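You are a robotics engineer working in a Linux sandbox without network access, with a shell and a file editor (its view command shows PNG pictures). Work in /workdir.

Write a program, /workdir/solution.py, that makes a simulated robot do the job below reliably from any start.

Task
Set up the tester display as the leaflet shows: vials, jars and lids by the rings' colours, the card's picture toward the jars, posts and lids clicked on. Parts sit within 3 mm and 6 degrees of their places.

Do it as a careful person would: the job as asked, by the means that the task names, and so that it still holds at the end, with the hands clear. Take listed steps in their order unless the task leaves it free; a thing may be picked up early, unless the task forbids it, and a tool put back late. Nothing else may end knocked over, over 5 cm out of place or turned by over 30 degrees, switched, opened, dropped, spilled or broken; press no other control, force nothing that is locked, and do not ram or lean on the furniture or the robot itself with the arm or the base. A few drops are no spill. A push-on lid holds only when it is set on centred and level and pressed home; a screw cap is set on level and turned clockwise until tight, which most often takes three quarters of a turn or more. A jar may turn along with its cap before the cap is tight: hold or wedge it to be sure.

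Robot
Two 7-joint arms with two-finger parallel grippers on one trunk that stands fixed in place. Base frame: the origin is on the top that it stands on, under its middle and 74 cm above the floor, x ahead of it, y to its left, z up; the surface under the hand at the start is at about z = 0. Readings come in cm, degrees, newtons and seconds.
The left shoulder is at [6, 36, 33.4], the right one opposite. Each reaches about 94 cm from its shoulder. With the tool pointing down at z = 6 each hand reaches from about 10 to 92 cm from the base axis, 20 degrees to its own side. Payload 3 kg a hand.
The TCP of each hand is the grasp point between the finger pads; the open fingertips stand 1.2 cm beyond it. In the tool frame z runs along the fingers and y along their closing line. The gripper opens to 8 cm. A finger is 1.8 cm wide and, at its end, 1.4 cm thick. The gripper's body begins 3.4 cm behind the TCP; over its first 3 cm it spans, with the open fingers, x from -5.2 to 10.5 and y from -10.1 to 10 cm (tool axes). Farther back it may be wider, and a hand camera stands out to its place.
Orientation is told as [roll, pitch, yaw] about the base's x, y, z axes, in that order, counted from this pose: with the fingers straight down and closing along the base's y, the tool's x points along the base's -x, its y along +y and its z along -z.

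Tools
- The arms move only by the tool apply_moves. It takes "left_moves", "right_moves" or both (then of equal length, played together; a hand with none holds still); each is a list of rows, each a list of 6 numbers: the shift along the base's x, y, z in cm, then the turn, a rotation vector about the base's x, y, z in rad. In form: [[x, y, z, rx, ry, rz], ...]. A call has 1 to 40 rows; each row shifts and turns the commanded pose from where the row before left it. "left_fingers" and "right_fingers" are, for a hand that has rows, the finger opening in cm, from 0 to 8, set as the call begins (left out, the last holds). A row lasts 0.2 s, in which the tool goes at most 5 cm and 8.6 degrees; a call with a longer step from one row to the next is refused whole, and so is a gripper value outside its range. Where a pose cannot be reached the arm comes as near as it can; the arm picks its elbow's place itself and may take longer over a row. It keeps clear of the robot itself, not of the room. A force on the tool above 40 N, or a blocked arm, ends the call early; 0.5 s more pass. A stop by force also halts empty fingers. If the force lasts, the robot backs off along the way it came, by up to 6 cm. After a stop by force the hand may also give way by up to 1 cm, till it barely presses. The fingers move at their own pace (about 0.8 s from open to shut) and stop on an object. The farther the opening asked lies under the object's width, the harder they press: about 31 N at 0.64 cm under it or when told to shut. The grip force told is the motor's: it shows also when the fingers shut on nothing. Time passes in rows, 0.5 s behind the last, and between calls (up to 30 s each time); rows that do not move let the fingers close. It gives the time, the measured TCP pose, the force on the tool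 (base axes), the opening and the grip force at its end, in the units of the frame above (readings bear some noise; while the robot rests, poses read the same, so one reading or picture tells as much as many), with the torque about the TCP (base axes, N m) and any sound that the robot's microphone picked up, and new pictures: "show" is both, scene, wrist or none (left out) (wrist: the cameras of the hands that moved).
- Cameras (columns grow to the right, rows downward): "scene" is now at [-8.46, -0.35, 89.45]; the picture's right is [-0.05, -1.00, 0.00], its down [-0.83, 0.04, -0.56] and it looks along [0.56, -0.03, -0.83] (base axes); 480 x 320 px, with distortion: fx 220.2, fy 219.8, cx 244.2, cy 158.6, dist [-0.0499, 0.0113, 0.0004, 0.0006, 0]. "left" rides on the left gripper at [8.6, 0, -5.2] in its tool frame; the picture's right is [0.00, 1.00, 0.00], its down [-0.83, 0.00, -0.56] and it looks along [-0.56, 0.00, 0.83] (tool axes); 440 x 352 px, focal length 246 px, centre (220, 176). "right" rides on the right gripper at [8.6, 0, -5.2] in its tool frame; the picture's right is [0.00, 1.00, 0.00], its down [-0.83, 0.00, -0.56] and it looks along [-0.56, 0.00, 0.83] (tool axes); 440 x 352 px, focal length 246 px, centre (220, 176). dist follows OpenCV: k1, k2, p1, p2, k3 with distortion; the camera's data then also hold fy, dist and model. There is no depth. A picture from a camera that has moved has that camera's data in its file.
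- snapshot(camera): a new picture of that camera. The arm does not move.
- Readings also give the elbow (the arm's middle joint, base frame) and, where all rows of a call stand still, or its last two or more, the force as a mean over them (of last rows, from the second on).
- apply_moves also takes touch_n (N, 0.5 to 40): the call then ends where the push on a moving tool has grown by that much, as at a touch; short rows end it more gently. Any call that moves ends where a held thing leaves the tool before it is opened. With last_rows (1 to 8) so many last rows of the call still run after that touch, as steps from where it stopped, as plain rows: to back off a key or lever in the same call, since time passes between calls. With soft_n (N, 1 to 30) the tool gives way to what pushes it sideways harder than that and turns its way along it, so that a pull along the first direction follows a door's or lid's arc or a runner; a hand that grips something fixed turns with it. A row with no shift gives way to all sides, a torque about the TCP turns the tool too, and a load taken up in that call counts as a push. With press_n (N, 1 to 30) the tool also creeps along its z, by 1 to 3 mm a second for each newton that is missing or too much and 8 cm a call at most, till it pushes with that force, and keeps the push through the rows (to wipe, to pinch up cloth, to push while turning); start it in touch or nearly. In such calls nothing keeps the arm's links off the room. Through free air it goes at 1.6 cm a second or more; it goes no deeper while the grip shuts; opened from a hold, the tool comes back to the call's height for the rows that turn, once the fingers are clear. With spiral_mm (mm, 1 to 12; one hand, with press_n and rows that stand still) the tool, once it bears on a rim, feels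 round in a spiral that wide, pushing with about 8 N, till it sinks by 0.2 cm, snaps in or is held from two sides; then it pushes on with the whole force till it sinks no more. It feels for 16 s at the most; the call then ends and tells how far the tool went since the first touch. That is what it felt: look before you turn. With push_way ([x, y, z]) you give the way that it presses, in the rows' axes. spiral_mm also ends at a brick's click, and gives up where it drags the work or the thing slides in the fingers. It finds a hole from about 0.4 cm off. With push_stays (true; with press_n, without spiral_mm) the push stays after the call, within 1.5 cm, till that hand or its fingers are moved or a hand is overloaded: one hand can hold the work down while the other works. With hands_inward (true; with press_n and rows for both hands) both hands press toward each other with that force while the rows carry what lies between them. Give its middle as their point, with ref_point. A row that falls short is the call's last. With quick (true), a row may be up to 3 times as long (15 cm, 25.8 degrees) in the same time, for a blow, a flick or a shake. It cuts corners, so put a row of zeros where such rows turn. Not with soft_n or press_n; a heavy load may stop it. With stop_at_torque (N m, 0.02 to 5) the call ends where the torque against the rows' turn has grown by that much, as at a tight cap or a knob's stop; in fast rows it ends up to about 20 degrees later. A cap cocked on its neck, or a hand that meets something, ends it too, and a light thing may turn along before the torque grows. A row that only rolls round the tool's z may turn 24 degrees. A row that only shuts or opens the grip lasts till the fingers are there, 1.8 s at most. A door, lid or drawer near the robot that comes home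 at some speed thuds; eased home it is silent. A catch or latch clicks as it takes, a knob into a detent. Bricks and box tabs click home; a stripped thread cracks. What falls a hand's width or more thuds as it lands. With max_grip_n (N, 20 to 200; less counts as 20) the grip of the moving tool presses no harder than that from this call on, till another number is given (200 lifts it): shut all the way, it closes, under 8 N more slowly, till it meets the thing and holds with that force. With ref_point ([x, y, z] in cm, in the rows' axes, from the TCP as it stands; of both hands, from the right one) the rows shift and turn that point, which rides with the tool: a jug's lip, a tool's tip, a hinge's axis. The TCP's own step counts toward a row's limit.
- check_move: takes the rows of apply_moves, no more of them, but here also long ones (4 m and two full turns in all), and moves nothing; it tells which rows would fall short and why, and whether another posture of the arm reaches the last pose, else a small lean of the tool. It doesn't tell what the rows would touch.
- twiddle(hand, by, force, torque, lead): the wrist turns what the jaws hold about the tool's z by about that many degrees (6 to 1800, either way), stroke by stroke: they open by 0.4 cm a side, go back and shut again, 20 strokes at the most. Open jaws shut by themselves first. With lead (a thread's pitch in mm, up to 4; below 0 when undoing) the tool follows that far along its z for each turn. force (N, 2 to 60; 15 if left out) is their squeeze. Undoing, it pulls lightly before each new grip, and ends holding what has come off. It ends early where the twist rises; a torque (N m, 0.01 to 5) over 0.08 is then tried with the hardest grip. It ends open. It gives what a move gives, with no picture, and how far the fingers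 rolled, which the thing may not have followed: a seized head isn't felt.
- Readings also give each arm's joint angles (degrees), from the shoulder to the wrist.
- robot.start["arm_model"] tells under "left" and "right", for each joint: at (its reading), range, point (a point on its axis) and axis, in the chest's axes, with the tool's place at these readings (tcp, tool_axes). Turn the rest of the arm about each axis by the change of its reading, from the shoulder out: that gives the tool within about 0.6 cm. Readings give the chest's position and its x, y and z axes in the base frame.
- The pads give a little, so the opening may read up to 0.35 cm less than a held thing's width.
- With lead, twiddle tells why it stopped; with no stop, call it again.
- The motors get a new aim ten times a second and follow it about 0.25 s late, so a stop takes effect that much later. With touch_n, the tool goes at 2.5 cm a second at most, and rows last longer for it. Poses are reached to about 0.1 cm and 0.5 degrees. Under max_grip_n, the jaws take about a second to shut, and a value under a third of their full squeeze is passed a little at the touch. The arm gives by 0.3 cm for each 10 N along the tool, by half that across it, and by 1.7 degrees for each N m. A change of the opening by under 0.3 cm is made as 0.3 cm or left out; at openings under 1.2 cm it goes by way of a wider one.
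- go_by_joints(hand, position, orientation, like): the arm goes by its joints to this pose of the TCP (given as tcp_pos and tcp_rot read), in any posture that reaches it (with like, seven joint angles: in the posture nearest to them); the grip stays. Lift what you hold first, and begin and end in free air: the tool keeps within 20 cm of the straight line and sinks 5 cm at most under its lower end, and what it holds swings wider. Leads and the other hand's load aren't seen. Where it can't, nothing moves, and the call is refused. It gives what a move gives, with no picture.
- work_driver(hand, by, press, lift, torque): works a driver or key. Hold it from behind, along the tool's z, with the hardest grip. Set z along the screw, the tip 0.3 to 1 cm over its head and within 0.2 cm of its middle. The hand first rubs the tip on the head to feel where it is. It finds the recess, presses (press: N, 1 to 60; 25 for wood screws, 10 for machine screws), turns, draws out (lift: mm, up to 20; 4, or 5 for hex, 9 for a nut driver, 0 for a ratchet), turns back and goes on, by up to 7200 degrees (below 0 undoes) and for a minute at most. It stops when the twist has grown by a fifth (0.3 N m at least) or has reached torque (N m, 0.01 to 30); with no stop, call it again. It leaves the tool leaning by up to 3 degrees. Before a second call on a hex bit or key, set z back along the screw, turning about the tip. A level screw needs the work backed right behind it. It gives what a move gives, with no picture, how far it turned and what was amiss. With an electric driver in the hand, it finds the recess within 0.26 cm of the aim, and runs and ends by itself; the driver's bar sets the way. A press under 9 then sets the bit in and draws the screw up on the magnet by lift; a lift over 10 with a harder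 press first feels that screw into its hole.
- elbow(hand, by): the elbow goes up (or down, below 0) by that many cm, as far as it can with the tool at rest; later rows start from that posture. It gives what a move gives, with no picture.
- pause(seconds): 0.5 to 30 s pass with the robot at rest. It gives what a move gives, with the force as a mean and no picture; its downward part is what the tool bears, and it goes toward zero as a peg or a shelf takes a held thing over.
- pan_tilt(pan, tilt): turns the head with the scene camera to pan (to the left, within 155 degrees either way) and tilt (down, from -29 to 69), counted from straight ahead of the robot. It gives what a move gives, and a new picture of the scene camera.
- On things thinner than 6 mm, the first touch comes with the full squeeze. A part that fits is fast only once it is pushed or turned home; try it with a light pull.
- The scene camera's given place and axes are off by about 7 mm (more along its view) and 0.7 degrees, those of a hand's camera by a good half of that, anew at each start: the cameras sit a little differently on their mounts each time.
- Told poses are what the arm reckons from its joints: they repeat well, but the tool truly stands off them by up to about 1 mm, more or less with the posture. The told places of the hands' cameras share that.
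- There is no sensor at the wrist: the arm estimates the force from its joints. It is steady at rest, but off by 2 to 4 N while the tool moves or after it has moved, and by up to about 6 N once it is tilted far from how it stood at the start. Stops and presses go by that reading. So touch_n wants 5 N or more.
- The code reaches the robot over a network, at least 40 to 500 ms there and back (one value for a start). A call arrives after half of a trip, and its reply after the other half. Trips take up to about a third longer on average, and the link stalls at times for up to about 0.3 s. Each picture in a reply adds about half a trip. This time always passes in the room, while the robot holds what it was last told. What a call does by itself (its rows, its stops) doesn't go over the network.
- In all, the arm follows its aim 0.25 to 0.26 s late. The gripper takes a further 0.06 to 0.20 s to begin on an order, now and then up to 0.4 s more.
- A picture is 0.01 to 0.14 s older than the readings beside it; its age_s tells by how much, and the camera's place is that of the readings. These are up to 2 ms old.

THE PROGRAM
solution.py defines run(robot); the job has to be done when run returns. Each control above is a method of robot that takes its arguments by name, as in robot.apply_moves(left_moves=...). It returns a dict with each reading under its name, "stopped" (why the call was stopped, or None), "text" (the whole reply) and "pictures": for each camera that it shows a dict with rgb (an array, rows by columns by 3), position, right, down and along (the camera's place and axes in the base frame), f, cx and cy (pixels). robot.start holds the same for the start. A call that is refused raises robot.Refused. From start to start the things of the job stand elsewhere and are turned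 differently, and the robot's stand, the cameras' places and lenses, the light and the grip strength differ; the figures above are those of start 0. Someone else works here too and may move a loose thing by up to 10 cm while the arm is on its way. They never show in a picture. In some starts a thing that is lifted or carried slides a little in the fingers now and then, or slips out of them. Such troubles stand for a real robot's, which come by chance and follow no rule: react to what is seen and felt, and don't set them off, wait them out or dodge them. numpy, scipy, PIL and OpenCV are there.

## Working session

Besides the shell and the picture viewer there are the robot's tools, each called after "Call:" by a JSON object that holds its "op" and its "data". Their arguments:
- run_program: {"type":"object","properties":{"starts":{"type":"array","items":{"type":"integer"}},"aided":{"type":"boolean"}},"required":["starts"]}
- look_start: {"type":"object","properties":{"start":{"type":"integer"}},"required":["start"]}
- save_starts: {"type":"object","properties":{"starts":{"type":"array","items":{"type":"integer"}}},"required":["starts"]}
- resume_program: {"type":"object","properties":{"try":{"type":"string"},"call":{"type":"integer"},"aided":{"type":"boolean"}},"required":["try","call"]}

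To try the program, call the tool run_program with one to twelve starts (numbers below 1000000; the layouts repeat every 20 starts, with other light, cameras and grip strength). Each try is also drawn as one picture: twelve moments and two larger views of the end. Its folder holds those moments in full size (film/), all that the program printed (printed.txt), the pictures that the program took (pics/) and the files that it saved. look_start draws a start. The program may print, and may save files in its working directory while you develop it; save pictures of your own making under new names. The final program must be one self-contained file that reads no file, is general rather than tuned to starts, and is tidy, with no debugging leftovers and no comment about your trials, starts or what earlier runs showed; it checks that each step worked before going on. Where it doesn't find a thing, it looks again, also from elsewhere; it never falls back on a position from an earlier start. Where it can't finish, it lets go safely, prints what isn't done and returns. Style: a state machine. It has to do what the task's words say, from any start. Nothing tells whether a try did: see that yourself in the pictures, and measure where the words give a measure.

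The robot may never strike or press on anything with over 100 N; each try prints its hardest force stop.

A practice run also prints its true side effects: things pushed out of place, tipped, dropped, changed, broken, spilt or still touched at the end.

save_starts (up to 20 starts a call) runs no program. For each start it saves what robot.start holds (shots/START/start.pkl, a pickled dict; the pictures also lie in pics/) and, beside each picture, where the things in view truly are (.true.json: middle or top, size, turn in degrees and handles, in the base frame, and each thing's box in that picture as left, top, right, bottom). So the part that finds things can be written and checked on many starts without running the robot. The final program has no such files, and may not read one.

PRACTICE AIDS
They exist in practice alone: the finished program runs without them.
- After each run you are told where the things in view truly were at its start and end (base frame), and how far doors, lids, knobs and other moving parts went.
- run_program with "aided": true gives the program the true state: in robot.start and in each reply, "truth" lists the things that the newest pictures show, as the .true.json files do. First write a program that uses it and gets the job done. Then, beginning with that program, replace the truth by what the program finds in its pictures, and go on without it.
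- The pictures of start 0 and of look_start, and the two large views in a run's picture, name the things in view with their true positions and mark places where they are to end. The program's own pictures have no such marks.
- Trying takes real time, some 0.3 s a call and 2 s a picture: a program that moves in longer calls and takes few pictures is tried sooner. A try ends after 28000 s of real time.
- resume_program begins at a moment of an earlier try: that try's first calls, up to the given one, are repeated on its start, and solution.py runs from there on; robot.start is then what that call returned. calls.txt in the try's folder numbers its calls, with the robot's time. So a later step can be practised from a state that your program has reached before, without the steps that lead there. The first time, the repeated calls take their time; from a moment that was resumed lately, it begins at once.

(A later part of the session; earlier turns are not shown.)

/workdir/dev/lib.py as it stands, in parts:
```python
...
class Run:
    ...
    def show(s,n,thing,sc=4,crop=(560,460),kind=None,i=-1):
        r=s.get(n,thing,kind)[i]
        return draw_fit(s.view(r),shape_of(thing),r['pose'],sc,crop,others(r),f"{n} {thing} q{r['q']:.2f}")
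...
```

View /workdir/tmp/a.png

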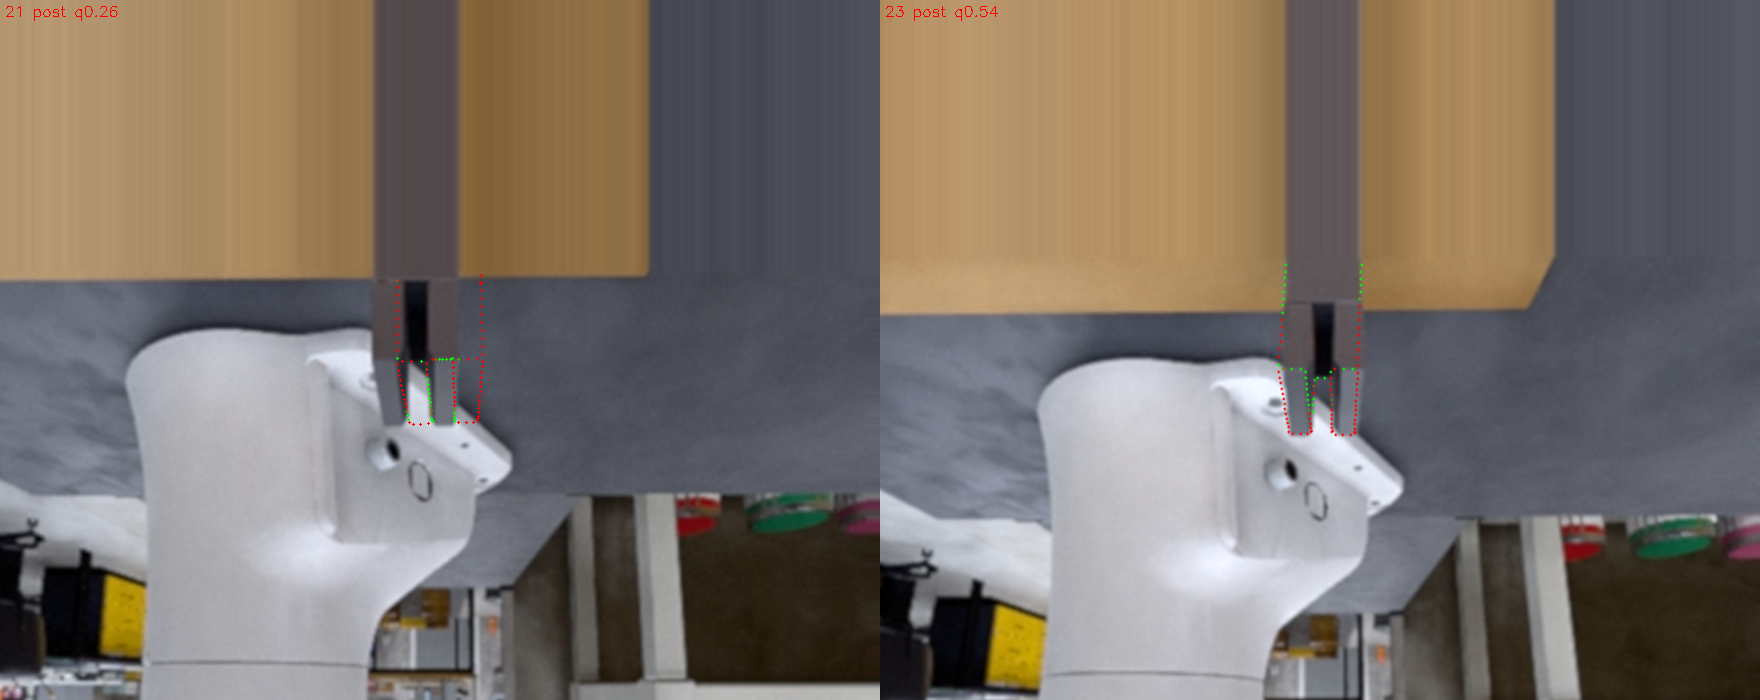

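```bash
cd /workdir/dev; grep -v " plan " ../runs/024_start38/log.txt | grep -v -E "find [0-9]+ (riser|card|.* (jar|vial|lid))" | cut -c1-190 | head -230
```

```text
[ 82     0s r 201] == choose_part post 
[ 82     0s r 202] == approach post 
[ 82     0s r 202] == find_stopover post 
[ 83   183s r 205]     apply r 5  [57.43, 4.92, 34.97] [-0.2, -47.4, 132.7] F [3.9, -2.1, 0.5] g 2.39 J [30, 26, -5, 85, 47, 88, -118] ez 58.09  
[ 84   184s r 206]     apply r 1  [57.49, 5.05, 34.05] [-0.3, -47.6, 132.8] F [3.0, -3.0, 1.4] g 2.39 J [30, 27, -5, 85, 47, 88, -118] ez 57.82  
[ 85   189s r 210]     go_by r 0  [28.22, 19.05, 33.95] [-0.2, 18.1, -0.3] F [3.7, -1.5, 1.1] g 2.39 J [66, 12, -3, 100, 17, 76, 58] ez 62.49  
[ 86   191s r 212]     apply r 2 {'right_fingers': 8.0} [25.93, 20.83, 29.77] [-0.1, 18.1, 0.0] F [3.0, -0.9, 1.5] g 7.98 J [67, 15, -1, 103, 18, 71, 59] ez 61.69  
[ 87   191s r 213]     pic 1 right
[ 87   191s r 213]   match 1 post q0.83 v1.00 (18.93,26.81,0.27) y135.2 t2.8 d [-0.27 -0.14 -0.08]
[ 87   191s r 219]   detour post 24 spots (30.49,-3.19,0.00) y105.6 t0.0 4.7s
[ 87   191s r 219] == approach post 
[ 88   199s r 225]     apply r 2  [28.21, 18.99, 33.95] [-0.1, 18.1, 0.0] F [0.5, 0.0, 1.3] g 7.98 J [65, 12, -2, 101, 17, 76, 58] ez 62.5  
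[ 89   204s r 228]     go_by r 0  [28.58, 19.4, 34.04] [-4.8, -30.1, 137.8] F [1.7, -1.1, 2.0] g 7.98 J [53, 3, 8, 118, 36, 52, -96] ez 64.49  
[ 90   205s r 230]     apply r 5 {'right_fingers': 8.0} [18.84, 26.6, 18.44] [-4.7, -30.0, 137.7] F [2.5, -1.4, 0.7] g 7.98 J [60, 22, 16, 118, 41, 28, -96] ez 59.8  
[ 91   205s r 231]     pic 2 right
[ 91   205s r 231]   match 2 post q0.91 v0.81 (18.80,26.52,0.58) y134.2 t0.5 d [-0.31 -0.41  0.22]
[ 92   209s r 233]     apply r 6 {'right_fingers': 3.1} [18.79, 26.51, 10.76] [-0.4, -30.1, 135.3] F [3.5, -0.5, 1.6] g 3.13 J [45, 35, 32, 117, 26, 21, -89] ez 55.2  
[ 93   209s r 234]     pic 3 right
[ 93   209s r 234]   match 3 post q0.85 v1.00 (18.85,26.45,0.64) y136.3 t0.4 d [-0.02 -0.19  0.1 ]
[ 93   209s r 234] == grasp post 
[ 94   212s r 236]     apply r 8 {'touch_n': 9} [18.83, 26.48, 6.88] [-0.3, -30.0, 135.8] F [2.0, -3.2, 1.3] g 3.13 J [45, 41, 32, 116, 25, 18, -91] ez 52.81  
[ 95   213s r 238]     apply r 1 {'right_fingers': 0.0} [18.82, 26.48, 6.89] [-0.3, -30.0, 135.8] F [1.9, -3.1, 1.4] g 1.81 J [45, 40, 32, 116, 25, 18, -91] ez 52.91  
[ 96   215s r 241]     apply r 4  [18.82, 26.39, 9.86] [-0.3, -30.0, 135.8] F [2.8, -1.3, 0.2] g 1.81 J [44, 36, 33, 117, 25, 20, -89] ez 54.7  
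[ 96   215s r 241] == set_aside post 
[ 97   216s r 243]     apply r 1  [18.8, 26.41, 11.97] [-0.3, -30.0, 135.8] F [2.5, -2.9, -0.4] g 1.81 J [44, 34, 33, 117, 25, 22, -88] ez 55.88  
[ 98   219s r 248]     apply r 11  [30.55, -3.31, 11.87] [0.0, -30.0, 105.5] F [1.8, -0.8, 1.2] g 1.81 J [-4, 4, 56, 155, 79, 21, -128] ez 64.59  
[ 99   221s r 251]     apply r 7 {'touch_n': 15} [30.49, -3.23, 8.79] [0.0, -30.0, 105.5] F [3.6, -1.7, 2.2] g 1.81 J [-2, 14, 55, 152, 83, 13, -137] ez 62.81  
[100   225s r 256]     apply r 15 {'touch_n': 7.0} [30.56, -3.27, 6.27] [0.0, -30.0, 105.6] F [2.1, -0.4, 1.4] g 1.81 J [-1, 23, 53, 149, 89, 7, -147] ez 60.7 STOP stopped in row 13 (right h
[101   227s r 258]     apply r 1 {'right_fingers': 2.4} [30.5, -3.26, 6.29] [0.0, -30.0, 105.6] F [3.0, -0.9, 0.9] g 2.39 J [-1, 23, 53, 149, 90, 7, -147] ez 60.59  
[102   228s r 259]     apply r 5  [30.4, -3.25, 15.0] [0.0, -29.9, 105.5] F [2.1, -2.8, -1.2] g 2.39 J [-4, -7, 56, 156, 77, 30, -122] ez 65.28  
[102   228s r 259] == choose_part post 
[102   228s r 259] == approach post 
[103   230s r 261]     apply r 5  [30.46, -3.33, 34.04] [0.0, -29.9, 105.5] F [1.2, -2.6, 0.0] g 2.39 J [1, -41, 38, 151, 59, 67, -99] ez 61.49  
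[104   234s r 263]     go_by r 0  [42.0, -61.34, 42.0] [0.0, 0.0, -35.2] F [2.6, 0.7, -0.2] g 2.39 J [-35, -22, 0, 128, 0, 73, 0] ez 65.81  
[105   237s r 266]     go_by l 0  [30.51, -3.29, 33.93] [0.1, 0.1, -74.7] F [-0.6, 0.8, -0.1] g 8.0 J [56, -15, 2, 134, 0, 61, -17] ez 66.1  
[106   239s r 268]     apply l 4 {'left_fingers': 8.0} [30.49, -3.25, 18.0] [0.0, 0.1, -74.7] F [-0.5, 0.2, 0.7] g 8.0 J [55, 0, 3, 144, 0, 36, -16] ez 64.98  
[107   239s r 268]     pic 4 left
[107   239s r 269]   match 4 post q0.63 v1.00 (30.26,-3.12,0.18) y104.0 t1.0 d [-0.24  0.12  0.17]
[107   239s r 272]   find 4 post q0.63 v1.00 (30.26,-3.12,0.19) y104.0 t1.0
[108   245s r 276]     apply l 6 {'left_fingers': 3.1} [30.33, -3.14, 10.28] [0.0, 0.2, -75.6] F [0.1, 0.0, 0.1] g 3.15 J [54, 11, 4, 145, -2, 24, -16] ez 62.81  
[109   245s r 276]     pic 5 left
[109   245s r 277]   match 5 post q0.14 v1.00 (30.02,-2.92,0.27) y101.9 t2.9 d [-0.26  0.23  0.15]
[109   245s r 281]   find 5 post q0.00 v0.00 
[109   245s r 281] !! TROUBLE approach post it is not where it was
[109   245s r 281] == recover post 
[110   251s r 285]     apply l 1 {'left_fingers': 3.75} [30.33, -3.14, 10.28] [0.0, 0.2, -76.2] F [0.1, 0.2, 0.0] g 3.74 J [54, 11, 4, 145, -2, 24, -17] ez 62.81  
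[111   254s r 287]     apply l 12  [30.3, -3.15, 33.93] [0.0, -0.1, -76.1] F [-0.6, 0.1, -0.6] g 3.74 J [56, -15, 2, 134, 0, 61, -18] ez 66.1  
[111   254s r 287] == choose_part post 
[111   254s r 287] == find_parts post 
[112   258s r 290]     go_by l 0  [42.03, 61.22, 42.0] [0.0, -0.2, 34.8] F [0.0, -1.4, 0.6] g 3.74 J [-34, -22, -1, 128, 0, 73, 0] ez 65.81  
[113   261s r 293]     go_by r 0  [29.76, -3.98, 34.01] [-0.3, 18.1, 59.9] F [2.5, -2.6, 0.0] g 2.39 J [53, -15, 2, 131, -2, 82, -5] ez 66.08  
[114   263s r 294]     apply r 2 {'right_fingers': 8.0} [29.77, -4.04, 29.75] [0.0, 18.0, 59.9] F [2.5, -2.0, 0.8] g 7.96 J [52, -13, 2, 136, -2, 75, -5] ez 66.01  
[115   263s r 295]     pic 6 right
[115   263s r 303]   find 6 post q0.67 v1.00 (30.48,-3.19,0.03) y105.2 t0.2
[115   263s r 310]   find 6 post q0.67 v1.00 (30.51,-3.17,-0.04) y105.3 t0.4
[116   281s r 322]     apply r 2  [29.82, -4.11, 33.99] [0.0, 18.0, 59.9] F [0.4, -1.4, 0.4] g 7.96 J [52, -15, 2, 132, -1, 82, -6] ez 66.11  
[117   284s r 325]     go_by r 0  [42.01, -61.3, 42.0] [0.0, 0.1, -35.1] F [2.9, 0.8, 0.9] g 7.96 J [-34, -22, -1, 128, 0, 73, 0] ez 65.78  
[118   284s r 326]     pic 7 scene
[119   289s r 329]     go_by r 0  [26.98, 17.5, 34.01] [0.0, 18.1, -0.1] F [1.8, -2.1, 1.0] g 7.96 J [62, 9, 1, 105, 17, 75, 58] ez 63.41  
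[120   290s r 330]     apply r 2 {'right_fingers': 8.0} [22.13, 21.81, 31.25] [0.0, 18.0, -0.1] F [1.9, -2.7, 2.2] g 7.96 J [65, 14, 4, 104, 17, 70, 63] ez 62.18  
[121   290s r 331]     pic 8 right
[121   290s r 331]   match 8 post q0.77 v1.00 (30.59,-3.19,0.01) y107.0 t0.2 d [ 0.12  0.   -0.02]
[121   290s r 337]   find 8 post q0.77 v1.00 (30.59,-3.19,0.00) y107.1 t0.2
[122   299s r 344]     apply r 2  [27.07, 17.51, 33.96] [0.2, 18.2, -0.1] F [0.3, 0.1, -0.8] g 7.96 J [61, 9, 2, 105, 17, 74, 58] ez 63.29  
[123   304s r 348]     go_by r 0  [68.1, -22.69, 33.98] [-0.1, 17.8, 149.8] F [0.1, -0.2, -0.5] g 7.96 J [18, 8, -4, 110, -16, 49, -126] ez 63.39  
[124   305s r 349]     apply r 1 {'right_fingers': 8.0} [68.09, -22.71, 31.27] [-0.1, 17.8, 149.8] F [1.7, -0.4, -1.1] g 7.96 J [18, 10, -4, 112, -16, 46, -125] ez 63.12  
[125   305s r 350]     pic 9 right
[125   305s r 357]   find 9 post q0.69 v0.93 (65.73,-42.22,1.26) y135.2 t90.0
[126   314s r 363]     apply r 1  [68.11, -22.71, 34.05] [-0.1, 17.8, 149.8] F [0.2, -1.6, -1.8] g 7.96 J [18, 8, -4, 110, -16, 49, -126] ez 63.51  
[127   318s r 366]     go_by r 0  [42.04, -61.26, 42.01] [0.2, -0.2, -34.9] F [3.3, 0.3, -1.5] g 7.96 J [-33, -22, -2, 128, 0, 73, 0] ez 65.8  
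[128   321s r 369]     go_by l 0  [78.49, 21.74, 33.96] [-0.1, 3.3, 0.1] F [-1.6, -0.8, 1.4] g 3.74 J [10, 42, 1, 56, 0, 86, 11] ez 51.61  
[129   323s r 370]     apply l 2 {'left_fingers': 8.0} [78.5, 21.78, 29.93] [-0.2, 3.2, 0.1] F [-0.1, -0.6, 1.2] g 8.0 J [10, 41, 1, 62, 0, 80, 11] ez 51.89  
[130   323s r 371]     pic 10 left
[130   323s r 378]   find 10 post q0.00 v0.00 
[131   332s r 384]     apply l 2  [78.51, 21.77, 33.95] [-0.2, 3.2, 0.1] F [-0.4, 0.3, 2.3] g 8.0 J [10, 42, 1, 56, 0, 86, 11] ez 51.6  
[132   335s r 387]     go_by l 0  [41.96, 61.2, 41.97] [0.1, -0.1, 35.0] F [0.5, -0.5, 1.0] g 8.0 J [-33, -22, -1, 128, -1, 73, 1] ez 65.81  
[133   340s r 391]     go_by r 0  [84.28, -14.18, 33.98] [0.0, 18.1, 180.0] F [0.8, -2.0, -0.8] g 7.96 J [16, 42, 2, 60, -7, 61, -161] ez 51.21  
[134   341s r 392]     apply r 1 {'right_fingers': 8.0} [84.27, -14.16, 31.29] [-0.1, 18.1, 179.8] F [2.0, -0.4, 0.6] g 7.96 J [15, 43, 2, 63, -7, 57, -160] ez 50.99  
[135   341s r 392]     pic 11 right
[135   341s r 399]   find 11 post q0.00 v0.00 
[135   341s r 399] == choose_part post 
[135   341s r 399] == approach post 
[136   349s r 404]     apply r 1  [84.25, -14.17, 34.02] [-0.1, 18.0, 179.9] F [0.6, -0.9, -1.1] g 7.96 J [15, 42, 2, 60, -7, 61, -161] ez 51.19  
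[137   352s r 407]     go_by r 0  [30.47, -3.22, 34.0] [0.0, 0.0, 105.9] F [3.0, 0.9, 0.6] g 7.96 J [52, -25, 1, 143, 1, 62, -53] ez 65.61  
[138   354s r 408]     apply r 4 {'right_fingers': 8.0} [30.54, -3.18, 18.01] [0.1, 0.0, 105.9] F [0.4, -0.6, 0.5] g 7.96 J [51, -8, 2, 154, 1, 34, -53] ez 65.79  
[139   354s r 409]     pic 12 right
[139   354s r 409]   match 12 post q0.56 v1.00 (30.68,-3.37,0.17) y107.2 t2.0 d [ 0.15 -0.19  0.15]
[139   354s r 411]   find 12 post q0.00 v0.00 
[140   359s r 415]     apply r 6 {'right_fingers': 3.1} [30.52, -3.22, 10.25] [0.2, 0.1, 106.4] F [0.5, -0.9, 0.6] g 3.15 J [50, 5, 3, 154, -1, 21, -53] ez 64.11  
[141   359s r 416]     pic 13 right
[141   359s r 416]   match 13 post q0.44 v1.00 (30.45,-3.23,0.05) y105.8 t0.6 d [-0.14  0.01  0.02]
[141   359s r 419]   find 13 post q0.00 v0.00 
[141   359s r 419] !! TROUBLE approach post it is not where it was
[141   359s r 419] == recover post 
[142   364s r 422]     apply r 1 {'right_fingers': 3.75} [30.52, -3.22, 10.28] [0.2, 0.1, 106.9] F [0.3, 0.1, 1.3] g 3.74 J [50, 5, 3, 154, -1, 21, -53] ez 64.11  
[143   367s r 425]     apply r 12  [30.5, -3.28, 34.07] [0.1, 0.1, 106.9] F [2.3, -0.5, -1.2] g 3.74 J [52, -25, 1, 143, 1, 62, -54] ez 65.6  
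[143   367s r 425] == choose_part post 
[143   367s r 425] == find_parts post 
[144   369s r 426]     go_by r 0  [30.53, -4.27, 33.99] [0.2, 18.1, 89.9] F [0.3, -0.5, 0.2] g 3.74 J [55, -16, 2, 133, -9, 79, -30] ez 66.0  
[145   371s r 428]     apply r 2 {'right_fingers': 8.0} [30.5, -4.31, 29.75] [0.2, 17.9, 89.9] F [2.5, 1.2, 0.3] g 7.96 J [54, -14, 2, 138, -10, 72, -29] ez 66.1  
[146   371s r 428]     pic 14 right
[146   371s r 435]   find 14 post q0.78 v1.00 (30.60,-3.20,0.03) y105.8 t1.0
[146   371s r 442]   find 14 post q0.78 v1.00 (30.62,-3.20,0.03) y105.8 t1.0
[147   386s r 453]     apply r 2  [30.48, -4.35, 34.02] [0.2, 17.8, 89.9] F [-2.1, -1.0, -1.3] g 7.96 J [54, -17, 2, 134, -9, 78, -30] ez 66.0  
[148   390s r 455]     go_by r 0  [42.0, -61.29, 42.02] [0.1, 0.1, -34.8] F [1.5, 1.5, 1.6] g 7.96 J [-34, -22, -1, 128, 0, 74, 0] ez 65.81  
[149   390s r 456]     pic 15 scene
[150   395s r 459]     go_by r 0  [27.04, 17.56, 33.99] [-0.2, 18.0, 0.0] F [1.2, -0.9, 2.2] g 7.96 J [64, 9, 0, 105, 16, 75, 58] ez 63.3  
[151   397s r 460]     apply r 2 {'right_fingers': 8.0} [22.25, 21.81, 31.22] [-0.1, 18.0, 0.0] F [1.1, -1.2, 0.5] g 7.96 J [67, 14, 3, 103, 17, 70, 63] ez 62.2  
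[152   397s r 461]     pic 16 right
[152   397s r 461]   match 16 post q0.70 v1.00 (30.60,-3.19,-0.02) y106.4 t0.3 d [-0.01  0.01 -0.06]
[152   397s r 467]   find 16 post q0.69 v1.00 (30.60,-3.20,-0.03) y106.4 t0.4
[153   406s r 473]     apply r 2  [27.0, 17.59, 34.05] [-0.1, 18.0, 0.0] F [0.0, -0.9, 1.1] g 7.96 J [63, 9, 1, 105, 16, 75, 58] ez 63.29  
[154   412s r 477]     go_by r 0  [68.31, -22.14, 33.98] [-0.1, 17.7, 179.9] F [0.2, 0.1, 0.2] g 7.96 J [16, 7, -3, 114, -5, 42, -163] ez 63.69  
[155   413s r 478]     apply r 1 {'right_fingers': 8.0} [68.21, -22.14, 31.19] [0.0, 17.9, 179.9] F [0.4, 0.7, -0.2] g 7.96 J [16, 9, -3, 116, -6, 38, -163] ez 63.39  
[156   413s r 479]     pic 17 right
[156   413s r 485]   find 17 post q0.66 v0.90 (65.28,-42.58,1.17) y135.1 t90.2
[157   421s r 491]     apply r 1  [68.21, -22.15, 33.93] [0.0, 18.0, 179.9] F [-0.8, -0.2, -1.8] g 7.96 J [16, 7, -2, 114, -6, 42, -163] ez 63.8  
[158   426s r 494]     go_by r 0  [42.0, -61.2, 41.97] [0.0, -0.1, -35.2] F [0.9, -0.9, -0.9] g 7.96 J [-34, -22, -1, 128, 0, 73, 0] ez 65.81  
[159   430s r 497]     go_by l 0  [78.44, 21.9, 34.11] [0.0, 3.1, 0.0] F [-1.2, -0.1, 0.6] g 8.0 J [10, 41, 1, 56, 0, 86, 11] ez 51.8  
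[160   432s r 498]     apply l 2 {'left_fingers': 8.0} [78.53, 21.79, 29.94] [0.1, 3.2, 0.0] F [-0.2, -0.4, 1.0] g 8.0 J [11, 41, 1, 62, 0, 80, 11] ez 51.8  
[161   432s r 499]     pic 18 left
[161   432s r 505]   find 18 post q0.00 v0.00 
[162   440s r 510]     apply l 2  [78.46, 21.84, 33.94] [0.0, 3.1, 0.0] F [-0.9, -0.5, 0.6] g 8.0 J [11, 41, 1, 56, 0, 86, 11] ez 51.8  
[163   444s r 513]     go_by l 0  [41.99, 61.26, 41.97] [-0.2, 0.1, 35.0] F [-0.4, -1.4, 1.7] g 8.0 J [-34, -22, -1, 128, 0, 73, 0] ez 65.78  
[164   449s r 516]     go_by r 0  [84.21, -14.13, 34.03] [0.0, 18.0, -179.8] F [0.1, -1.1, -1.2] g 7.96 J [16, 42, 1, 60, -6, 61, -161] ez 51.2  
[165   450s r 517]     apply r 1 {'right_fingers': 8.0} [84.22, -14.14, 31.24] [0.0, 18.1, -179.8] F [1.3, -2.1, 1.1] g 7.96 J [16, 43, 1, 63, -7, 57, -161] ez 51.02  
[166   450s r 518]     pic 19 right
[166   450s r 524]   find 19 post q0.00 v0.00 
[166   450s r 524] == choose_part post 
[166   450s r 524] == approach post 
[167   458s r 529]     apply r 1  [84.23, -14.12, 33.99] [0.0, 18.0, -179.8] F [0.5, -1.9, -0.3] g 7.96 J [16, 42, 1, 60, -7, 61, -161] ez 51.22  
[168   463s r 533]     go_by r 0  [42.1, -61.23, 42.05] [0.0, -0.3, -34.9] F [1.9, -0.3, 0.5] g 7.96 J [-33, -22, -2, 128, -1, 73, 1] ez 65.81  
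[169   467s r 535]     go_by l 0  [30.54, -3.23, 33.98] [-0.2, -0.2, 16.3] F [0.5, -0.6, 0.1] g 8.0 J [56, -15, 2, 134, 0, 61, 74] ez 66.08  
[170   469s r 536]     apply l 4 {'left_fingers': 8.0} [30.55, -3.19, 18.07] [0.1, 0.0, 16.2] F [0.3, -0.6, 0.8] g 8.0 J [54, 0, 4, 144, 0, 36, 74] ez 65.03  
[171   469s r 537]     pic 20 left
[171   469s r 537]   match 20 post q0.64 v1.00 (30.47,-3.16,-0.17) y105.7 t0.3 d [-0.09  0.03 -0.19]
[171   469s r 540]   find 20 post q0.64 v1.00 (30.45,-3.16,-0.15) y105.7 t0.2
[172   474s r 543]     apply l 6 {'left_fingers': 3.9000000000000004} [30.47, -3.21, 10.13] [0.1, 0.1, 15.7] F [-0.8, 0.7, 1.7] g 3.95 J [54, 12, 4, 145, -2, 24, 75] ez 62.72  
[173   474s r 543]     pic 21 left
[173   474s r 543]   match 21 post q0.74 v1.00 (30.77,-3.09,0.15) y105.5 t2.7 d [0.29 0.09 0.25]
[173   474s r 546]   find 21 post q0.71 v1.00 (30.53,-3.15,-0.17) y104.9 t0.6
[173   474s r 546] == grasp post 
[174   480s r 550]     apply l 9 {'touch_n': 9} [30.53, -3.19, 6.07] [0.1, 0.1, 15.7] F [-1.4, -1.4, 1.8] g 3.95 J [54, 18, 3, 144, -3, 18, 76] ez 60.8  
[175   482s r 551]     apply l 1 {'left_fingers': 0.0} [30.53, -3.19, 6.07] [0.1, 0.1, 15.7] F [-1.4, -1.4, 1.9] g 2.6 J [54, 18, 3, 144, -3, 18, 76] ez 60.8  
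[176   483s r 553]     apply l 4  [30.54, -3.19, 9.04] [0.2, 0.1, 15.8] F [1.3, -1.1, 0.0] g 2.6 J [54, 13, 4, 144, -2, 22, 75] ez 62.2  
[176   483s r 553] == carry post 
[177   484s r 555]     apply l 1  [30.55, -3.2, 10.85] [0.1, 0.0, 15.7] F [0.1, -1.2, 0.5] g 2.6 J [53, 11, 4, 145, -2, 25, 75] ez 62.99  
[178   489s r 561]     apply l 20  [47.69, 15.83, 10.76] [0.1, 0.2, -136.9] F [-1.0, -1.6, 0.1] g 2.6 J [15, 11, 10, 145, -5, 25, -108] ez 62.91  
[178   489s r 561] == align post 
[179   489s r 562]     pic 22 left
[179   489s r 563]   held post q0.74 v0.69 meas [-0.18 -0.05  0.21  0.03 -1.09  0.19] sd [0.11 0.08 0.09 0.58 0.76 0.72] used [-0.05 -0.02  0.12 -0.03 -0.18  0.03]
[179   489s r 563]   match 22 plinth q0.97 v0.56 (46.98,5.91,0.07) y-47.7 t0.1 d [-0.23  0.09  0.1 ]
[180   492s r 567]     apply l 3 {'touch_n': 15} [47.58, 15.91, 9.4] [0.0, 0.2, -137.4] F [-0.5, -0.8, 0.9] g 2.6 J [16, 13, 9, 145, -6, 22, -107] ez 62.4  
[181   492s r 568]     pic 23 left
[181   492s r 569]   held post q0.70 v0.70 meas [-0.16 -0.    0.11 -0.04 -0.96 -0.05] sd [0.11 0.08 0.09 0.58 0.76 0.73] used [-0.04 -0.    0.03 -0.01 -0.14 -0.01]
[181   492s r 569]   match 23 plinth q0.98 v0.49 (46.99,5.89,0.05) y-47.6 t0.2 d [ 0.01 -0.02 -0.01]
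[181   492s r 569] == insert post 
[182   495s r 572]     apply l 1  [47.6, 15.91, 8.98] [0.1, 0.2, -137.4] F [-0.3, -0.3, 1.3] g 2.6 J [16, 14, 9, 145, -6, 22, -107] ez 62.19  
[183   496s r 573]     apply l 1  [47.57, 15.91, 8.82] [0.1, 0.2, -137.4] F [-0.7, -0.2, 1.6] g 2.6 J [16, 14, 9, 145, -6, 22, -107] ez 62.09  
[184   499s r 576]     apply l 7 {'touch_n': 7.0} [47.6, 15.85, 7.62] [0.0, 0.2, -137.4] F [-0.3, -0.2, 0.8] g 2.6 J [16, 16, 9, 144, -7, 20, -106] ez 61.5 STOP stopped in row 7 (left hand):
[184   499s r 576] == press post h0.04 off [ 0.   -0.04]
[185   501s r 580]     apply l 7 {'press_n': 17, 'push_way': [0, 0, -1]} [47.63, 15.83, 7.59] [-0.2, 0.2, -137.4] F [-4.5, 1.8, 16.6] g 2.6 J [16, 16, 9, 144, -8, 20, -106] ez 61.49  
[186   503s r 584]     apply l 7 {'press_n': 28, 'push_way': [0, 0, -1]} [47.59, 15.88, 7.45] [0.1, 0.3, -137.5] F [-9.9, 4.4, 27.2] g 2.6 J [16, 16, 8, 144, -8, 20, -106] ez 61.51  HEARD sn
[187   505s r 587]     apply l 4 {'press_n': 2, 'push_way': [0, 0, -1]} [47.58, 15.88, 7.45] [0.1, 0.3, -137.4] F [-0.4, -0.2, 0.6] g 2.6 J [16, 16, 9, 144, -8, 20, -106] ez 61.51  
[187   505s r 587] == release post h-0.13 off [-0.   -0.01]
[188   506s r 588]     apply l 1 {'left_fingers': 3.2} [47.58, 15.88, 7.45] [0.1, 0.3, -137.4] F [-0.4, -0.1, 0.5] g 3.19 J [16, 16, 9, 144, -8, 20, -106] ez 61.51  
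[189   508s r 590]     apply l 5  [47.57, 15.93, 16.28] [0.2, 0.3, -137.4] F [-0.5, 0.6, 0.2] g 3.19 J [14, 2, 12, 145, -1, 33, -111] ez 64.7  
[189   508s r 590] == verify post h-0.13 off [-0.   -0.01]
[190   508s r 590]     pic 24 left
[190   508s r 590]   match 24 plinth q0.95 v0.85 (47.01,5.90,0.04) y-47.7 t0.1 d [ 0.02  0.   -0.01]
[190   508s r 590]   match 24 post q0.85 v1.00 (47.47,15.80,1.36) y132.5 t0.1 d [-0.08 -0.05 -0.07]
[190   508s r 590] == choose_part post 
[190   508s r 591] == size_up riser 
[190   508s r 591] END plinth False 1.0 (array([47.02,  5.9 ,  1.52]), '(47.01,5.90,0.04) y-47.7 t0.1')
[190   508s r 591] END post True 0.78 (array([47.56, 15.86,  5.43]), '(47.56,15.85,1.43) y-47.7 t0.1')
[190   508s r 591] END post True 0.85 (array([56.98,  5.5 ,  5.43]), '(56.98,5.49,1.43) y-47.7 t0.1')
[190   508s r 591] END riser False 0.93 (array([ 58.53, -18.33,   2.64]), '(58.53,-18.34,0.64) y111.5 t0.3')
[190   508s r 591] END card False 0.99 (array([ 55.75, -32.87,   4.83]), '(55.74,-32.87,0.63) y135.4 t0.1')
[190   508s r 591] END pink vial False 0.96 (array([ 70.01, -14.61,   3.76]), '(69.97,-14.59,0.62) y-0.1 t0.8')
[190   508s r 591] END teal vial False 0.95 (array([ 83.15, -19.57,   3.16]), '(83.16,-19.57,0.02) y-1.0 t0.2')
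[190   508s r 591] END orange vial False 1.0 (array([ 64.73, -10.4 ,   3.78]), '(64.70,-10.38,0.64) y-0.4 t0.6')
[190   508s r 591] END purple vial False 0.93 (array([ 81.  , -14.68,   3.12]), '(80.97,-14.66,-0.02) y1.6 t0.6')
[190   508s r 591] END pink jar False 1.0 (array([34.78, 23.25,  2.32]), '(34.85,23.29,0.76) y1.4 t3.2')
[190   508s r 591] END teal jar False 0.96 (array([33.55, 34.44,  2.19]), '(33.59,34.48,0.64) y1.2 t2.3')
[190   508s r 591] END orange jar False 0.96 (array([29.34, 15.92,  2.27]), '(29.37,15.94,0.71) y-1.4 t1.4')
[190   508s r 591] END purple jar False 1.0 (array([22.42, 20.69,  2.29]), '(22.42,20.71,0.74) y0.7 t0.9')
[190   508s r 591] END pink lid False 1.0 (array([14.41, 11.01,  1.33]), '(14.40,11.03,0.68) y-7.9 t1.3')
[190   508s r 591] END teal lid False 1.0 (array([19.48,  5.95,  1.36]), '(19.47,5.95,0.71) y-11.4 t0.2')
[190   508s r 591] END orange lid False 1.0 (array([19.32, 15.95,  1.35]), '(19.32,15.94,0.70) y0.8 t1.4')
[190   508s r 591] END purple lid False 1.0 (array([26.18,  7.21,  1.32]), '(26.17,7.22,0.67) y2.4 t0.2')
```

```bash
cd /workdir/dev; cat p3_vision.py; python3 - <<'EOF'
from lib import *
R=Run('024_start38')
print(len(R.pics), R.pics[:3], R.pics[-24])
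R.pics=R.pics[-24:]
ims=[R.show(n,'post',3,(440,440),'match') for n in (4,5,12,13,20,21)]
cv2.imwrite('/workdir/tmp/a.png',np.vstack([np.hstack(ims[:3]),np.hstack(ims[3:])]))
EOF
```

```text
# ----------------------------------------------------------------------------------- vision

CHANNELS = (*COLOURS, "coloured", "wood", "neutral", "light")


@cache
def look_of(paint):
    """What a paint is expected to show in a view's channels: on a side, and on a face that looks up."""
    lights = {"white": (0.3, 1.0), "grey": (-0.5, 0.3), "shade": (-0.6, -0.6), "black": (-1.3, -1.3), "steel": (0.2, 0.2),
              "wood": (-0.5, 0.3)}.get(paint, (0.0, 0.0))
    blends = {None: {"wood": 0.4, "neutral": 0.6}, "print": {"teal": 0.45, "neutral": 0.55},
              "pale": {"teal": 0.22, "wood": 0.2, "neutral": 0.58}}
    shares = blends.get(paint, {paint if paint in CHANNELS else "neutral": 1.0})
    return [[shares.get(channel, 0.0) for channel in CHANNELS[:-1]] + [light] for light in lights]


def looks_along(shape, pose, eye, rays):
    """How far off a posed shape is along each ray (inf beside it), and what the channels should show there."""
    reach, index, face = shape.cast(apply(inverse(pose), eye), rays @ pose[:3, :3])
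    upward = np.abs(pose[2, :3]).argmax()
    lit = face == (upward if shape.symmetry or upward == 2 else 0)
    looks = np.array([look_of(solid.paint) for solid in shape.solids] + [look_of(None)])
    return reach, looks[index, lit.astype(int)]


def ramp(value, start, end):
    return np.clip((value - start) / (end - start), 0, 1)


def white_balance(rgb):
    """Channel gains that turn the prevailing colour of a picture, that of the table, into grey."""
    pixels = rgb[rgb.shape[0] // 12:rgb.shape[0] * 2 // 3].reshape(-1, 3).astype(float)
    pixels = pixels[(pixels.max(axis=1) < 235) & (pixels.min(axis=1) > 25)]
    tints = np.log(pixels) - np.log(pixels).mean(axis=1, keepdims=True)
    tint = np.median(tints, axis=0)
    for reach in (0.2, 0.12, 0.08):
        off = np.linalg.norm(tints - tint, axis=1)
        tint = np.median(tints[off <= max(reach, np.percentile(off, 10))], axis=0)
    return np.exp(tint.max() - tint)


class View:
    """A picture, the camera's pose, and for each pixel how much it looks like each paint."""

    def __init__(self, picture, gains, mount=None):
        rgb, self.focal = np.asarray(picture["rgb"], np.uint8), picture["f"]
        self.centre = np.array([picture["cx"], picture["cy"]]) - 0.5
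        if picture.get("dist") is not None:
            ideal = np.array([[self.focal, 0, self.centre[0]], [0, self.focal, self.centre[1]], [0, 0, 1]])
            lens = ideal.copy()
            lens[1, 1] = picture.get("fy", self.focal)
            rgb = cv2.undistort(rgb, lens, np.asarray(picture["dist"], float), None, ideal)
        axes = Rotation.from_matrix(np.array([picture[key] for key in ("right", "down", "along")]).T)
        self.told = pose_of(picture["position"], axes.as_matrix())
        self.pose = self.told if mount is None else self.told @ mount
        self.size = np.array(rgb.shape[1::-1])
        self.linear = (rgb.astype(np.float32) / 255) ** 2
        self.channels, self.yellow = self.classify(cv2.GaussianBlur(rgb.astype(np.float32) / 255, (0, 0), 0.6), gains)
        self.blurred, self.blockers = {}, []

    @staticmethod
    def classify(rgb, gains):
        burnt, rgb = ramp(rgb, 0.92, 0.98), rgb * gains.astype(np.float32)
        likely = rgb.max(axis=2, keepdims=True).repeat(3, axis=2)       # what an over-exposed channel would show
        likely[..., 0] = np.maximum(likely[..., 0], 1.7 * rgb[..., 1] - 0.7 * rgb[..., 2])
        rgb = rgb + burnt * (likely - rgb)
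        hue = cv2.cvtColor(rgb, cv2.COLOR_RGB2HSV)[..., 0]
        strength = np.ptp(rgb, axis=2) / (rgb.max(axis=2) + 0.04)

        def tint(middle, width, faint):
            return ramp(np.abs(wrap(hue - middle)), 1.7 * width, width) * ramp(strength, faint, faint + 0.2)

        warm = tint(28, 13, 0.2)
        deep = ramp((rgb[..., 0] - rgb[..., 1]) / (rgb[..., 0] + 0.04), 0.31, 0.42)
        colours = [tint(338, 16, 0.12), tint(168, 25, 0.12), warm * deep, tint(272, 22, 0.1)]
        light = np.log(rgb.mean(axis=2) + 0.05)
        channels = [*colours, np.max(colours, axis=0), warm * (1 - deep), ramp(strength, 0.42, 0.17), light]
        return np.stack(channels, axis=-1).astype(np.float32), tint(50, 5, 0.55)

    @property
    def eye(self):
        return self.pose[:3, 3]

    def project(self, points):
        local = (points - self.eye) @ self.pose[:3, :3]
        return local[..., :2] / np.maximum(local[..., 2:], 1e-3) * self.focal + self.centre

    def on_level(self, pixels, z):
        """Where the rays through these pixels meet the height z."""
        rays = np.column_stack([(pixels - self.centre) / self.focal, np.ones(len(pixels))]) @ self.pose[:3, :3].T
        return self.eye + rays * ((z - self.eye[2]) / np.minimum(rays[:, 2], -1e-3))[:, None]

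    def inside(self, pixels, margin=3):
        return np.all((pixels > margin) & (pixels < self.size - 1 - margin), axis=-1)

    def channels_at(self, pixels, blur=0):
        if blur not in self.blurred:
            self.blurred[blur] = cv2.blur(self.channels, (2 * blur + 1, 2 * blur + 1))
        pixels = np.clip(pixels + 0.5, 0, self.size - 1).astype(np.int32)
        return self.blurred[blur].reshape(-1, len(CHANNELS)).take(pixels[..., 1] * self.size[0] + pixels[..., 0], axis=0)

    def near_paint(self, points, paint, pixels):
        size = 2 * int(pixels) + 1
        mask = cv2.dilate((self.channels[..., CHANNELS.index(paint)] > 0.5).astype(np.uint8), np.ones((size, size)))
        column, row = np.rint(self.project(points)).astype(int).T
        return mask[row, column] > 0

    def may_hide(self, shape, pose, bodies):
        """Those of the bodies, and of the view's own blockers, that are in line with a shape."""
        def cone(shape, pose):
            toward = apply(pose, shape.middle) - self.eye
            return unit(toward), np.arcsin(min(1.0, (shape.radius + 1) / np.linalg.norm(toward)))

        axis, width = cone(shape, pose)
        bodies = [(body, *cone(*body)) for body in [*self.blockers, *bodies]]
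        return [body for body, toward, wide in bodies if toward @ axis > np.cos(min(np.pi, width + wide))]

    def meets(self, points, bodies):
        """On the rays through these points: how far behind each the nearest body is, and its look."""
        rays, reach = unit(points - self.eye), np.linalg.norm(points - self.eye, axis=1)
        nearest, looks = np.full(len(points), np.inf), np.zeros((len(points), len(CHANNELS)))
        for shape, pose in bodies:
            toward = apply(pose, shape.middle) - self.eye
            near = np.flatnonzero(toward @ toward - (rays @ toward) ** 2 < shape.radius ** 2)
            if len(near):
                met, look = looks_along(shape, pose, self.eye, rays[near])
                nearer = met < nearest[near]
                nearest[near[nearer]], looks[near[nearer]] = met[nearer], look[nearer]
        return nearest - reach, looks


@dataclass
class Outline:
    """Points on the lines that a shape shows to an eye, in the shape's frame."""
    points: np.ndarray
    across: np.ndarray      # unit vectors across the lines, square to the line of sight
    length: np.ndarray      # less than 1 for foreshortened lines
    looks: np.ndarray       # what the channels should show on either side
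    depth: np.ndarray       # how far behind the line the shape is on that side (inf beside it)

    @property
    def step(self):
        return self.looks[:, 0] - self.looks[:, 1]

    @property
    def matters(self):
        return np.minimum((self.step ** 2).sum(axis=1), 1) * self.length

    def only(self, keep):
        return Outline(*(values[keep] for values in vars(self).values()))

    def distinct(self):
        return self.only(((self.step ** 2).sum(axis=1) > 0.12) & (self.matters > 0.03))


def outline_of(shape, pose, eye, spacing, blur):
    points, tangents = shape.edges(apply(inverse(pose), eye), spacing)
    sights = points - apply(inverse(pose), eye)
    across = np.cross(unit(sights), tangents)
    across, length = unit(across), np.linalg.norm(across, axis=1)

    def either_side(offset):
        rays = unit(sights[:, None] + across[:, None] * [[offset], [-offset]]).reshape(-1, 3)
        met, looks = looks_along(shape, pose, eye, rays @ pose[:3, :3].T)
        return met.reshape(-1, 2) - np.linalg.norm(sights, axis=1)[:, None], looks.reshape(-1, 2, len(CHANNELS))

    behind, sharp = either_side(0.015)
    shows = (np.abs(behind).min(axis=1) < 0.3) & (behind.max(axis=1) > -0.1)
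    points, sights, across, length, sharp = (values[shows] for values in (points, sights, across, length, sharp))
    behind, looks = either_side(blur)
    outline = Outline(points, across, length, looks, behind)
    return outline.only(((sharp[:, 0] - sharp[:, 1] - 0.5 * outline.step) * outline.step).sum(axis=1) > 0).distinct()


def evidence(step, measured):
    """How well measured changes across lines agree with the expected ones, 1 at best."""
    return np.clip(np.einsum("...c,...c", unit(step).astype(np.float32), measured) / 0.6, -0.5, 1)


@dataclass
class Match:
    pose: np.ndarray
    quality: float = 0.0        # the share of the outline in view that the picture bears out
    in_view: float = 0.0        # the share of the outline that is in the picture and not hidden
    painted: float = 0.0        # how well the shape's own paints show within it
    covariance: np.ndarray = None

    @property
    def score(self):
        """How sure it is that this is the thing, when nothing says that it should be here."""
        return self.quality * self.painted * min(1.0, 0.25 + self.in_view / 1.2)


def find_edges(view, outline, pose, reach):
    """Looks across the outline for edges: their offsets in pixels, their weights, the normals."""
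    points = apply(pose, outline.points)
    pixels = view.project(points)
    normals = unit(view.project(points + 0.01 * outline.across @ pose[:3, :3].T) - pixels)
    offsets = np.arange(-reach - 1.5, reach + 1.6, 0.5)
    line = pixels[:, None] + normals[:, None] * offsets[:, None]
    along = normals[:, None, ::-1] * [0.8, -0.8]
    profile = sum(cv2.remap(view.linear, (line + k * along).astype(np.float32), None, cv2.INTER_CUBIC,
                            borderMode=cv2.BORDER_REPLICATE) for k in (-1, 0, 1)) / 3
    slope = np.linalg.norm(profile[:, 2:] - profile[:, :-2], axis=2)
    before, middle, after = slope[:, 1:-3], slope[:, 2:-2], slope[:, 3:-1]
    level = np.linalg.norm(profile[:, 6:] + profile[:, :-6], axis=2) / 2 + 0.02
    channels = view.channels_at(line)
    agrees = evidence(outline.step[:, None], channels[:, 6:] - channels[:, :-6])
    weight = (middle >= before) & (middle > after)
    weight = weight * ramp(middle / level, 0.03, 0.2) * ramp(agrees, 0.0, 0.4)
    best = (weight * np.exp(-(offsets[3:-3] / (reach + 0.5)) ** 2)).argmax(axis=1)
    at = np.arange(len(best)), best
    bend = np.minimum(before[at] - 2 * middle[at] + after[at], -1e-9)
    return offsets[3:-3][best] + np.clip(0.25 * (before[at] - after[at]) / bend, -0.3, 0.3), weight[at], normals


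def visible_outline(view, shape, pose, bodies):
    """The part of a shape's outline that the view should show among the bodies, and its share of the whole."""
    pixel = max(np.linalg.norm(apply(pose, shape.middle) - view.eye), 8.0) / view.focal
    whole = outline_of(shape, pose, view.eye, 3 * pixel, 1.3 * pixel)
    sides = whole.points[:, None] + whole.across[:, None] * [[2.5 * pixel], [-2.5 * pixel]]
    behind, backdrop = view.meets(apply(pose, sides).reshape(-1, 3), bodies)
    behind, backdrop = behind.reshape(-1, 2), backdrop.reshape(whole.looks.shape)
    covered = behind < whole.depth - 2 * pixel
    whole.looks, whole.depth = np.where(covered[..., None], backdrop, whole.looks), np.where(covered, np.inf, whole.depth)
    shows = view.inside(view.project(apply(pose, whole.points))) & (behind.min(axis=1) > -0.25 - 5 * pixel)
    wood = CHANNELS.index("wood")
    on_board = np.isinf(whole.depth) & (view.channels_at(view.project(apply(pose, sides)))[..., wood] > 0.5)
    blends_in = (on_board & (whole.looks[:, ::-1, wood] == 1)).any(axis=1)
    return whole.only(shows & ~blends_in).distinct(), shows.mean() if len(shows) else 0.0


def bias_of(view, shape, pose):
    """The covariance of what no number of edge points averages out: blur, shading and the camera's own error."""
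    sight = apply(pose, shape.middle) - view.eye
    distance, size = np.linalg.norm(sight), np.sort(shape.half)[1:].mean()
    edge = 0.01 + 0.25 * distance / view.focal
    about_middle = covariance_of([0.03 + 0.003 * distance] * 3 + [0.1 + np.degrees(edge / size)] * 3)
    about_middle[:3, :3] += np.outer(sight, sight) * (edge / size) ** 2
    to_origin = np.eye(6)
    to_origin[:3, 3:] = np.cross(np.eye(3), pose[:3, :3] @ shape.middle)
    return to_origin @ about_middle @ to_origin.T


def fit(view, shape, anchor, doubt, blockers=(), reaches=(5, 3, 2, 1.5, 1.5), start=None):
    """Moves a shape, within the covariance `doubt` of a pose, until its outline lies on the picture's edges."""
    pose, stiffness = anchor if start is None else start, np.linalg.inv(doubt)
    blockers = view.may_hide(shape, pose, blockers)
    for reach in reaches:
        outline, in_view = visible_outline(view, shape, pose, blockers)
        if len(outline.points) < 12:
            return Match(pose)
        offsets, weights, normals = find_edges(view, outline, pose, reach)
        points = apply(pose, outline.points)
        pixels = view.project(points)
        shifts = np.column_stack([((view.project(points + 1e-4 * axis) - pixels) * normals).sum(axis=1) / 1e-4
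                                  for axis in np.eye(3)])
        jacobian = np.hstack([shifts, np.cross(points - pose[:3, 3], shifts)])
        trust = weights * outline.matters
        trust = trust / 0.3 ** 2 / max(1.0, np.sqrt(trust.sum() / 10))
        twist, pull = np.zeros(6), stiffness @ twist_between(pose, anchor)
        for slack in np.geomspace(reach, max(0.5, reach / 4), 5):
            robust = trust / (1 + ((offsets - jacobian @ twist) / slack) ** 2) ** 2
            covariance = np.linalg.inv(jacobian.T @ (jacobian * robust[:, None]) + stiffness)
            twist = covariance @ (jacobian.T @ (robust * offsets) + pull)
        pose = nudged(pose, twist)
    on_edge = np.minimum(2 * weights, 1) * ramp(np.abs(offsets - jacobian @ twist), 1.3, 0.6)
    pinning = outline.matters[:, None] * outline.across ** 2
    pinned = ((on_edge @ pinning + 1) / (pinning.sum(axis=0) + 1))[shape.half.argmax()]
    sides = view.channels_at(pixels[:, None] + normals[:, None] * np.array([1.5, -1.5])[:, None])
    own = np.isfinite(outline.depth)
    paints = outline.looks[own][:, :-1].argmax(axis=1)
    shown = sides[own][np.arange(len(paints)), paints]
    painted = min([1.0] + [np.mean(shown[paints == paint]) + 2.0 / np.sum(paints == paint) for paint in np.unique(paints)])
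    quality = np.average(on_edge, weights=outline.matters) * ramp(pinned, -0.2, 0.5)
    return Match(pose, quality, in_view, ramp(painted, 0.0, 0.35), covariance + bias_of(view, shape, pose))


def best_fit(view, shape, pose, doubt, blockers=()):
    """As `fit`, but tried from all round the pose where the outline may have caught on a wrong edge."""
    best = fit(view, shape, pose, doubt, blockers)
    if best.quality < 0.93 and best.in_view > 0.1:
        step = 4 * np.linalg.norm(apply(pose, shape.skin) - view.eye, axis=1).min() / view.focal
        for shift in ((0, 0, 0), (1, 0, 0), (-1, 0, 0), (0, 1, 0), (0, -1, 0)):
            match = fit(view, shape, pose, doubt, blockers, (2.5, 2, 1.5, 1.5), shifted(pose, step * np.array(shift)))
            best = match if match.quality > best.quality + 0.02 else best
    return best


def template_of(shape, pose, eye, slack):
    """A thinned outline for searching, kept for eyes that look from about the same direction."""
    toward = apply(inverse(pose), eye) - shape.middle
    key = (np.abs(pose[2, :3]).argmax(), round(np.degrees(np.arctan2(toward[1], toward[0])) / 15), round(np.log(slack) * 3),
           round(np.degrees(np.arccos(unit(toward)[2])) / 8), round(np.log(np.linalg.norm(toward)) * 4))
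    if key not in shape.templates:
        outline = outline_of(shape, pose, eye, slack, 0.7 * slack)
        draw = np.random.default_rng(0).random(len(outline.matters)) ** (1 / outline.matters)
        shape.templates[key] = outline.only(np.argsort(-draw)[:96])
    return shape.templates[key]


def grid(middle, radius, step, height):
    line = np.arange(-radius, radius + step / 2, step)
    x, y = np.meshgrid(line, line)
    return np.stack([x + middle[0], y + middle[1], 0 * x + height], axis=-1)[np.hypot(x, y) <= radius + step]


def search_rims(view, rims, height, middle, radius, count=3):
    """The likeliest (x, y, yaw) of a pattern of thin white lines at a height, given as points (x, y, weight)."""
    cell, margin = 0.25, 14.0
    ridges = cv2.morphologyEx(np.sqrt(view.linear).min(axis=2), cv2.MORPH_TOPHAT, np.ones((11, 11)))
    line = np.arange(-radius - margin, radius + margin, cell)
    x, y = np.meshgrid(line + middle[0], line + middle[1])
    pixels = view.project(np.stack([x, y, 0 * x + height], axis=-1)).astype(np.float32)
    level = cv2.remap(ramp(ridges, 0.06, 0.35), pixels, None, cv2.INTER_LINEAR)
    level = cv2.dilate(level, np.ones((3, 3))) - 0.7 * cv2.blur(level, (13, 13))
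    found, bins = [], np.arange(-margin - cell / 2, margin + cell, cell)
    for yaw in range(0, 180, 2):
        across, along = (rims[:, :2] @ turn("z", yaw)[:2, :2].T).T
        kernel = np.histogram2d(along, across, bins, weights=rims[:, 2])[0]
        agrees = cv2.filter2D(level, -1, kernel, borderType=cv2.BORDER_CONSTANT)
        best = agrees.argmax()
        found.append((agrees.flat[best], x.flat[best], y.flat[best], yaw))
    places = []
    for _, *place in sorted(found, reverse=True):
        if len(places) < count and all(np.hypot(*np.subtract(place, other)[:2]) > 2 for other in places):
            places.append(place)
    return places


def search(view, shape, rest, middle, radius, paint=None, count=4):
    """The likeliest poses of a shape that rests as in `rest`, turned anyhow, within `radius` of `middle`."""
    centre = apply(rest, shape.middle)
    rest = shifted(rest, -centre * [1, 1, 0])
    distance = np.linalg.norm(view.eye - [middle[0], middle[1], centre[2]])
    slack = max(2 * distance / view.focal, shape.radius / 14)
    spots = grid(middle, radius, 1.4 * slack, centre[2])
    spots = spots[view.inside(view.project(spots))]
    if paint is not None:
        spots = spots[view.near_paint(spots, paint, shape.half[:2].max() * view.focal / distance)]
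    period = shape.symmetry if tilt_of(rest) < 1 else 360
    span = np.linalg.norm(apply(rest, shape.skin)[:, :2], axis=1).max()
    yaws = np.linspace(0, period, max(1, int(np.radians(period) * span / slack / 1.2)), endpoint=False)
    tiles = np.floor(spots[:, :2] / (0.3 * distance))
    found = []
    for tile in np.unique(tiles, axis=0):
        for yaw in yaws:
            origins, turned = spots[(tiles == tile).all(axis=1)] * [1, 1, 0], upright(0, 0, 0, yaw) @ rest
            template = template_of(shape, turned, view.eye - origins.mean(axis=0), slack)
            points, across = apply(turned, template.points), slack * template.across @ turned[:3, :3].T
            total, blur = np.zeros(len(origins)), int(0.8 * slack * view.focal / np.linalg.norm(view.eye - origins[0]))
            for stage, keep in ((slice(0, 16), 20 + len(origins) // 8), (slice(16, 48), 10), (slice(48, 96), 2)):
                ahead, behind = (view.project(origins[:, None] + points[stage] + side * across[stage]) for side in (1, -1))
                agrees = evidence(template.step[stage], view.channels_at(ahead, blur) - view.channels_at(behind, blur))
                total = total + np.where(view.inside(ahead), agrees, 0.15).sum(axis=1)
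                best = np.argsort(-total)[:keep]
                origins, total = origins[best], total[best]
            found += [(score / max(len(points), 24), shifted(turned, origin)) for score, origin in zip(total, origins)]
    poses = []
    for _, pose in sorted(found, key=lambda entry: -entry[0]):
        if len(poses) < count and all(shape.separation(pose, other) > 4 * slack for other in poses):
            poses.append(pose)
    return poses
25 ['/workdir/runs/024_start38/pics/105_right.png', '/workdir/runs/024_start38/pics/111_right.png', '/workdir/runs/024_start38/pics/116_right.png'] /workdir/runs/024_start38/pics/111_right.png
```

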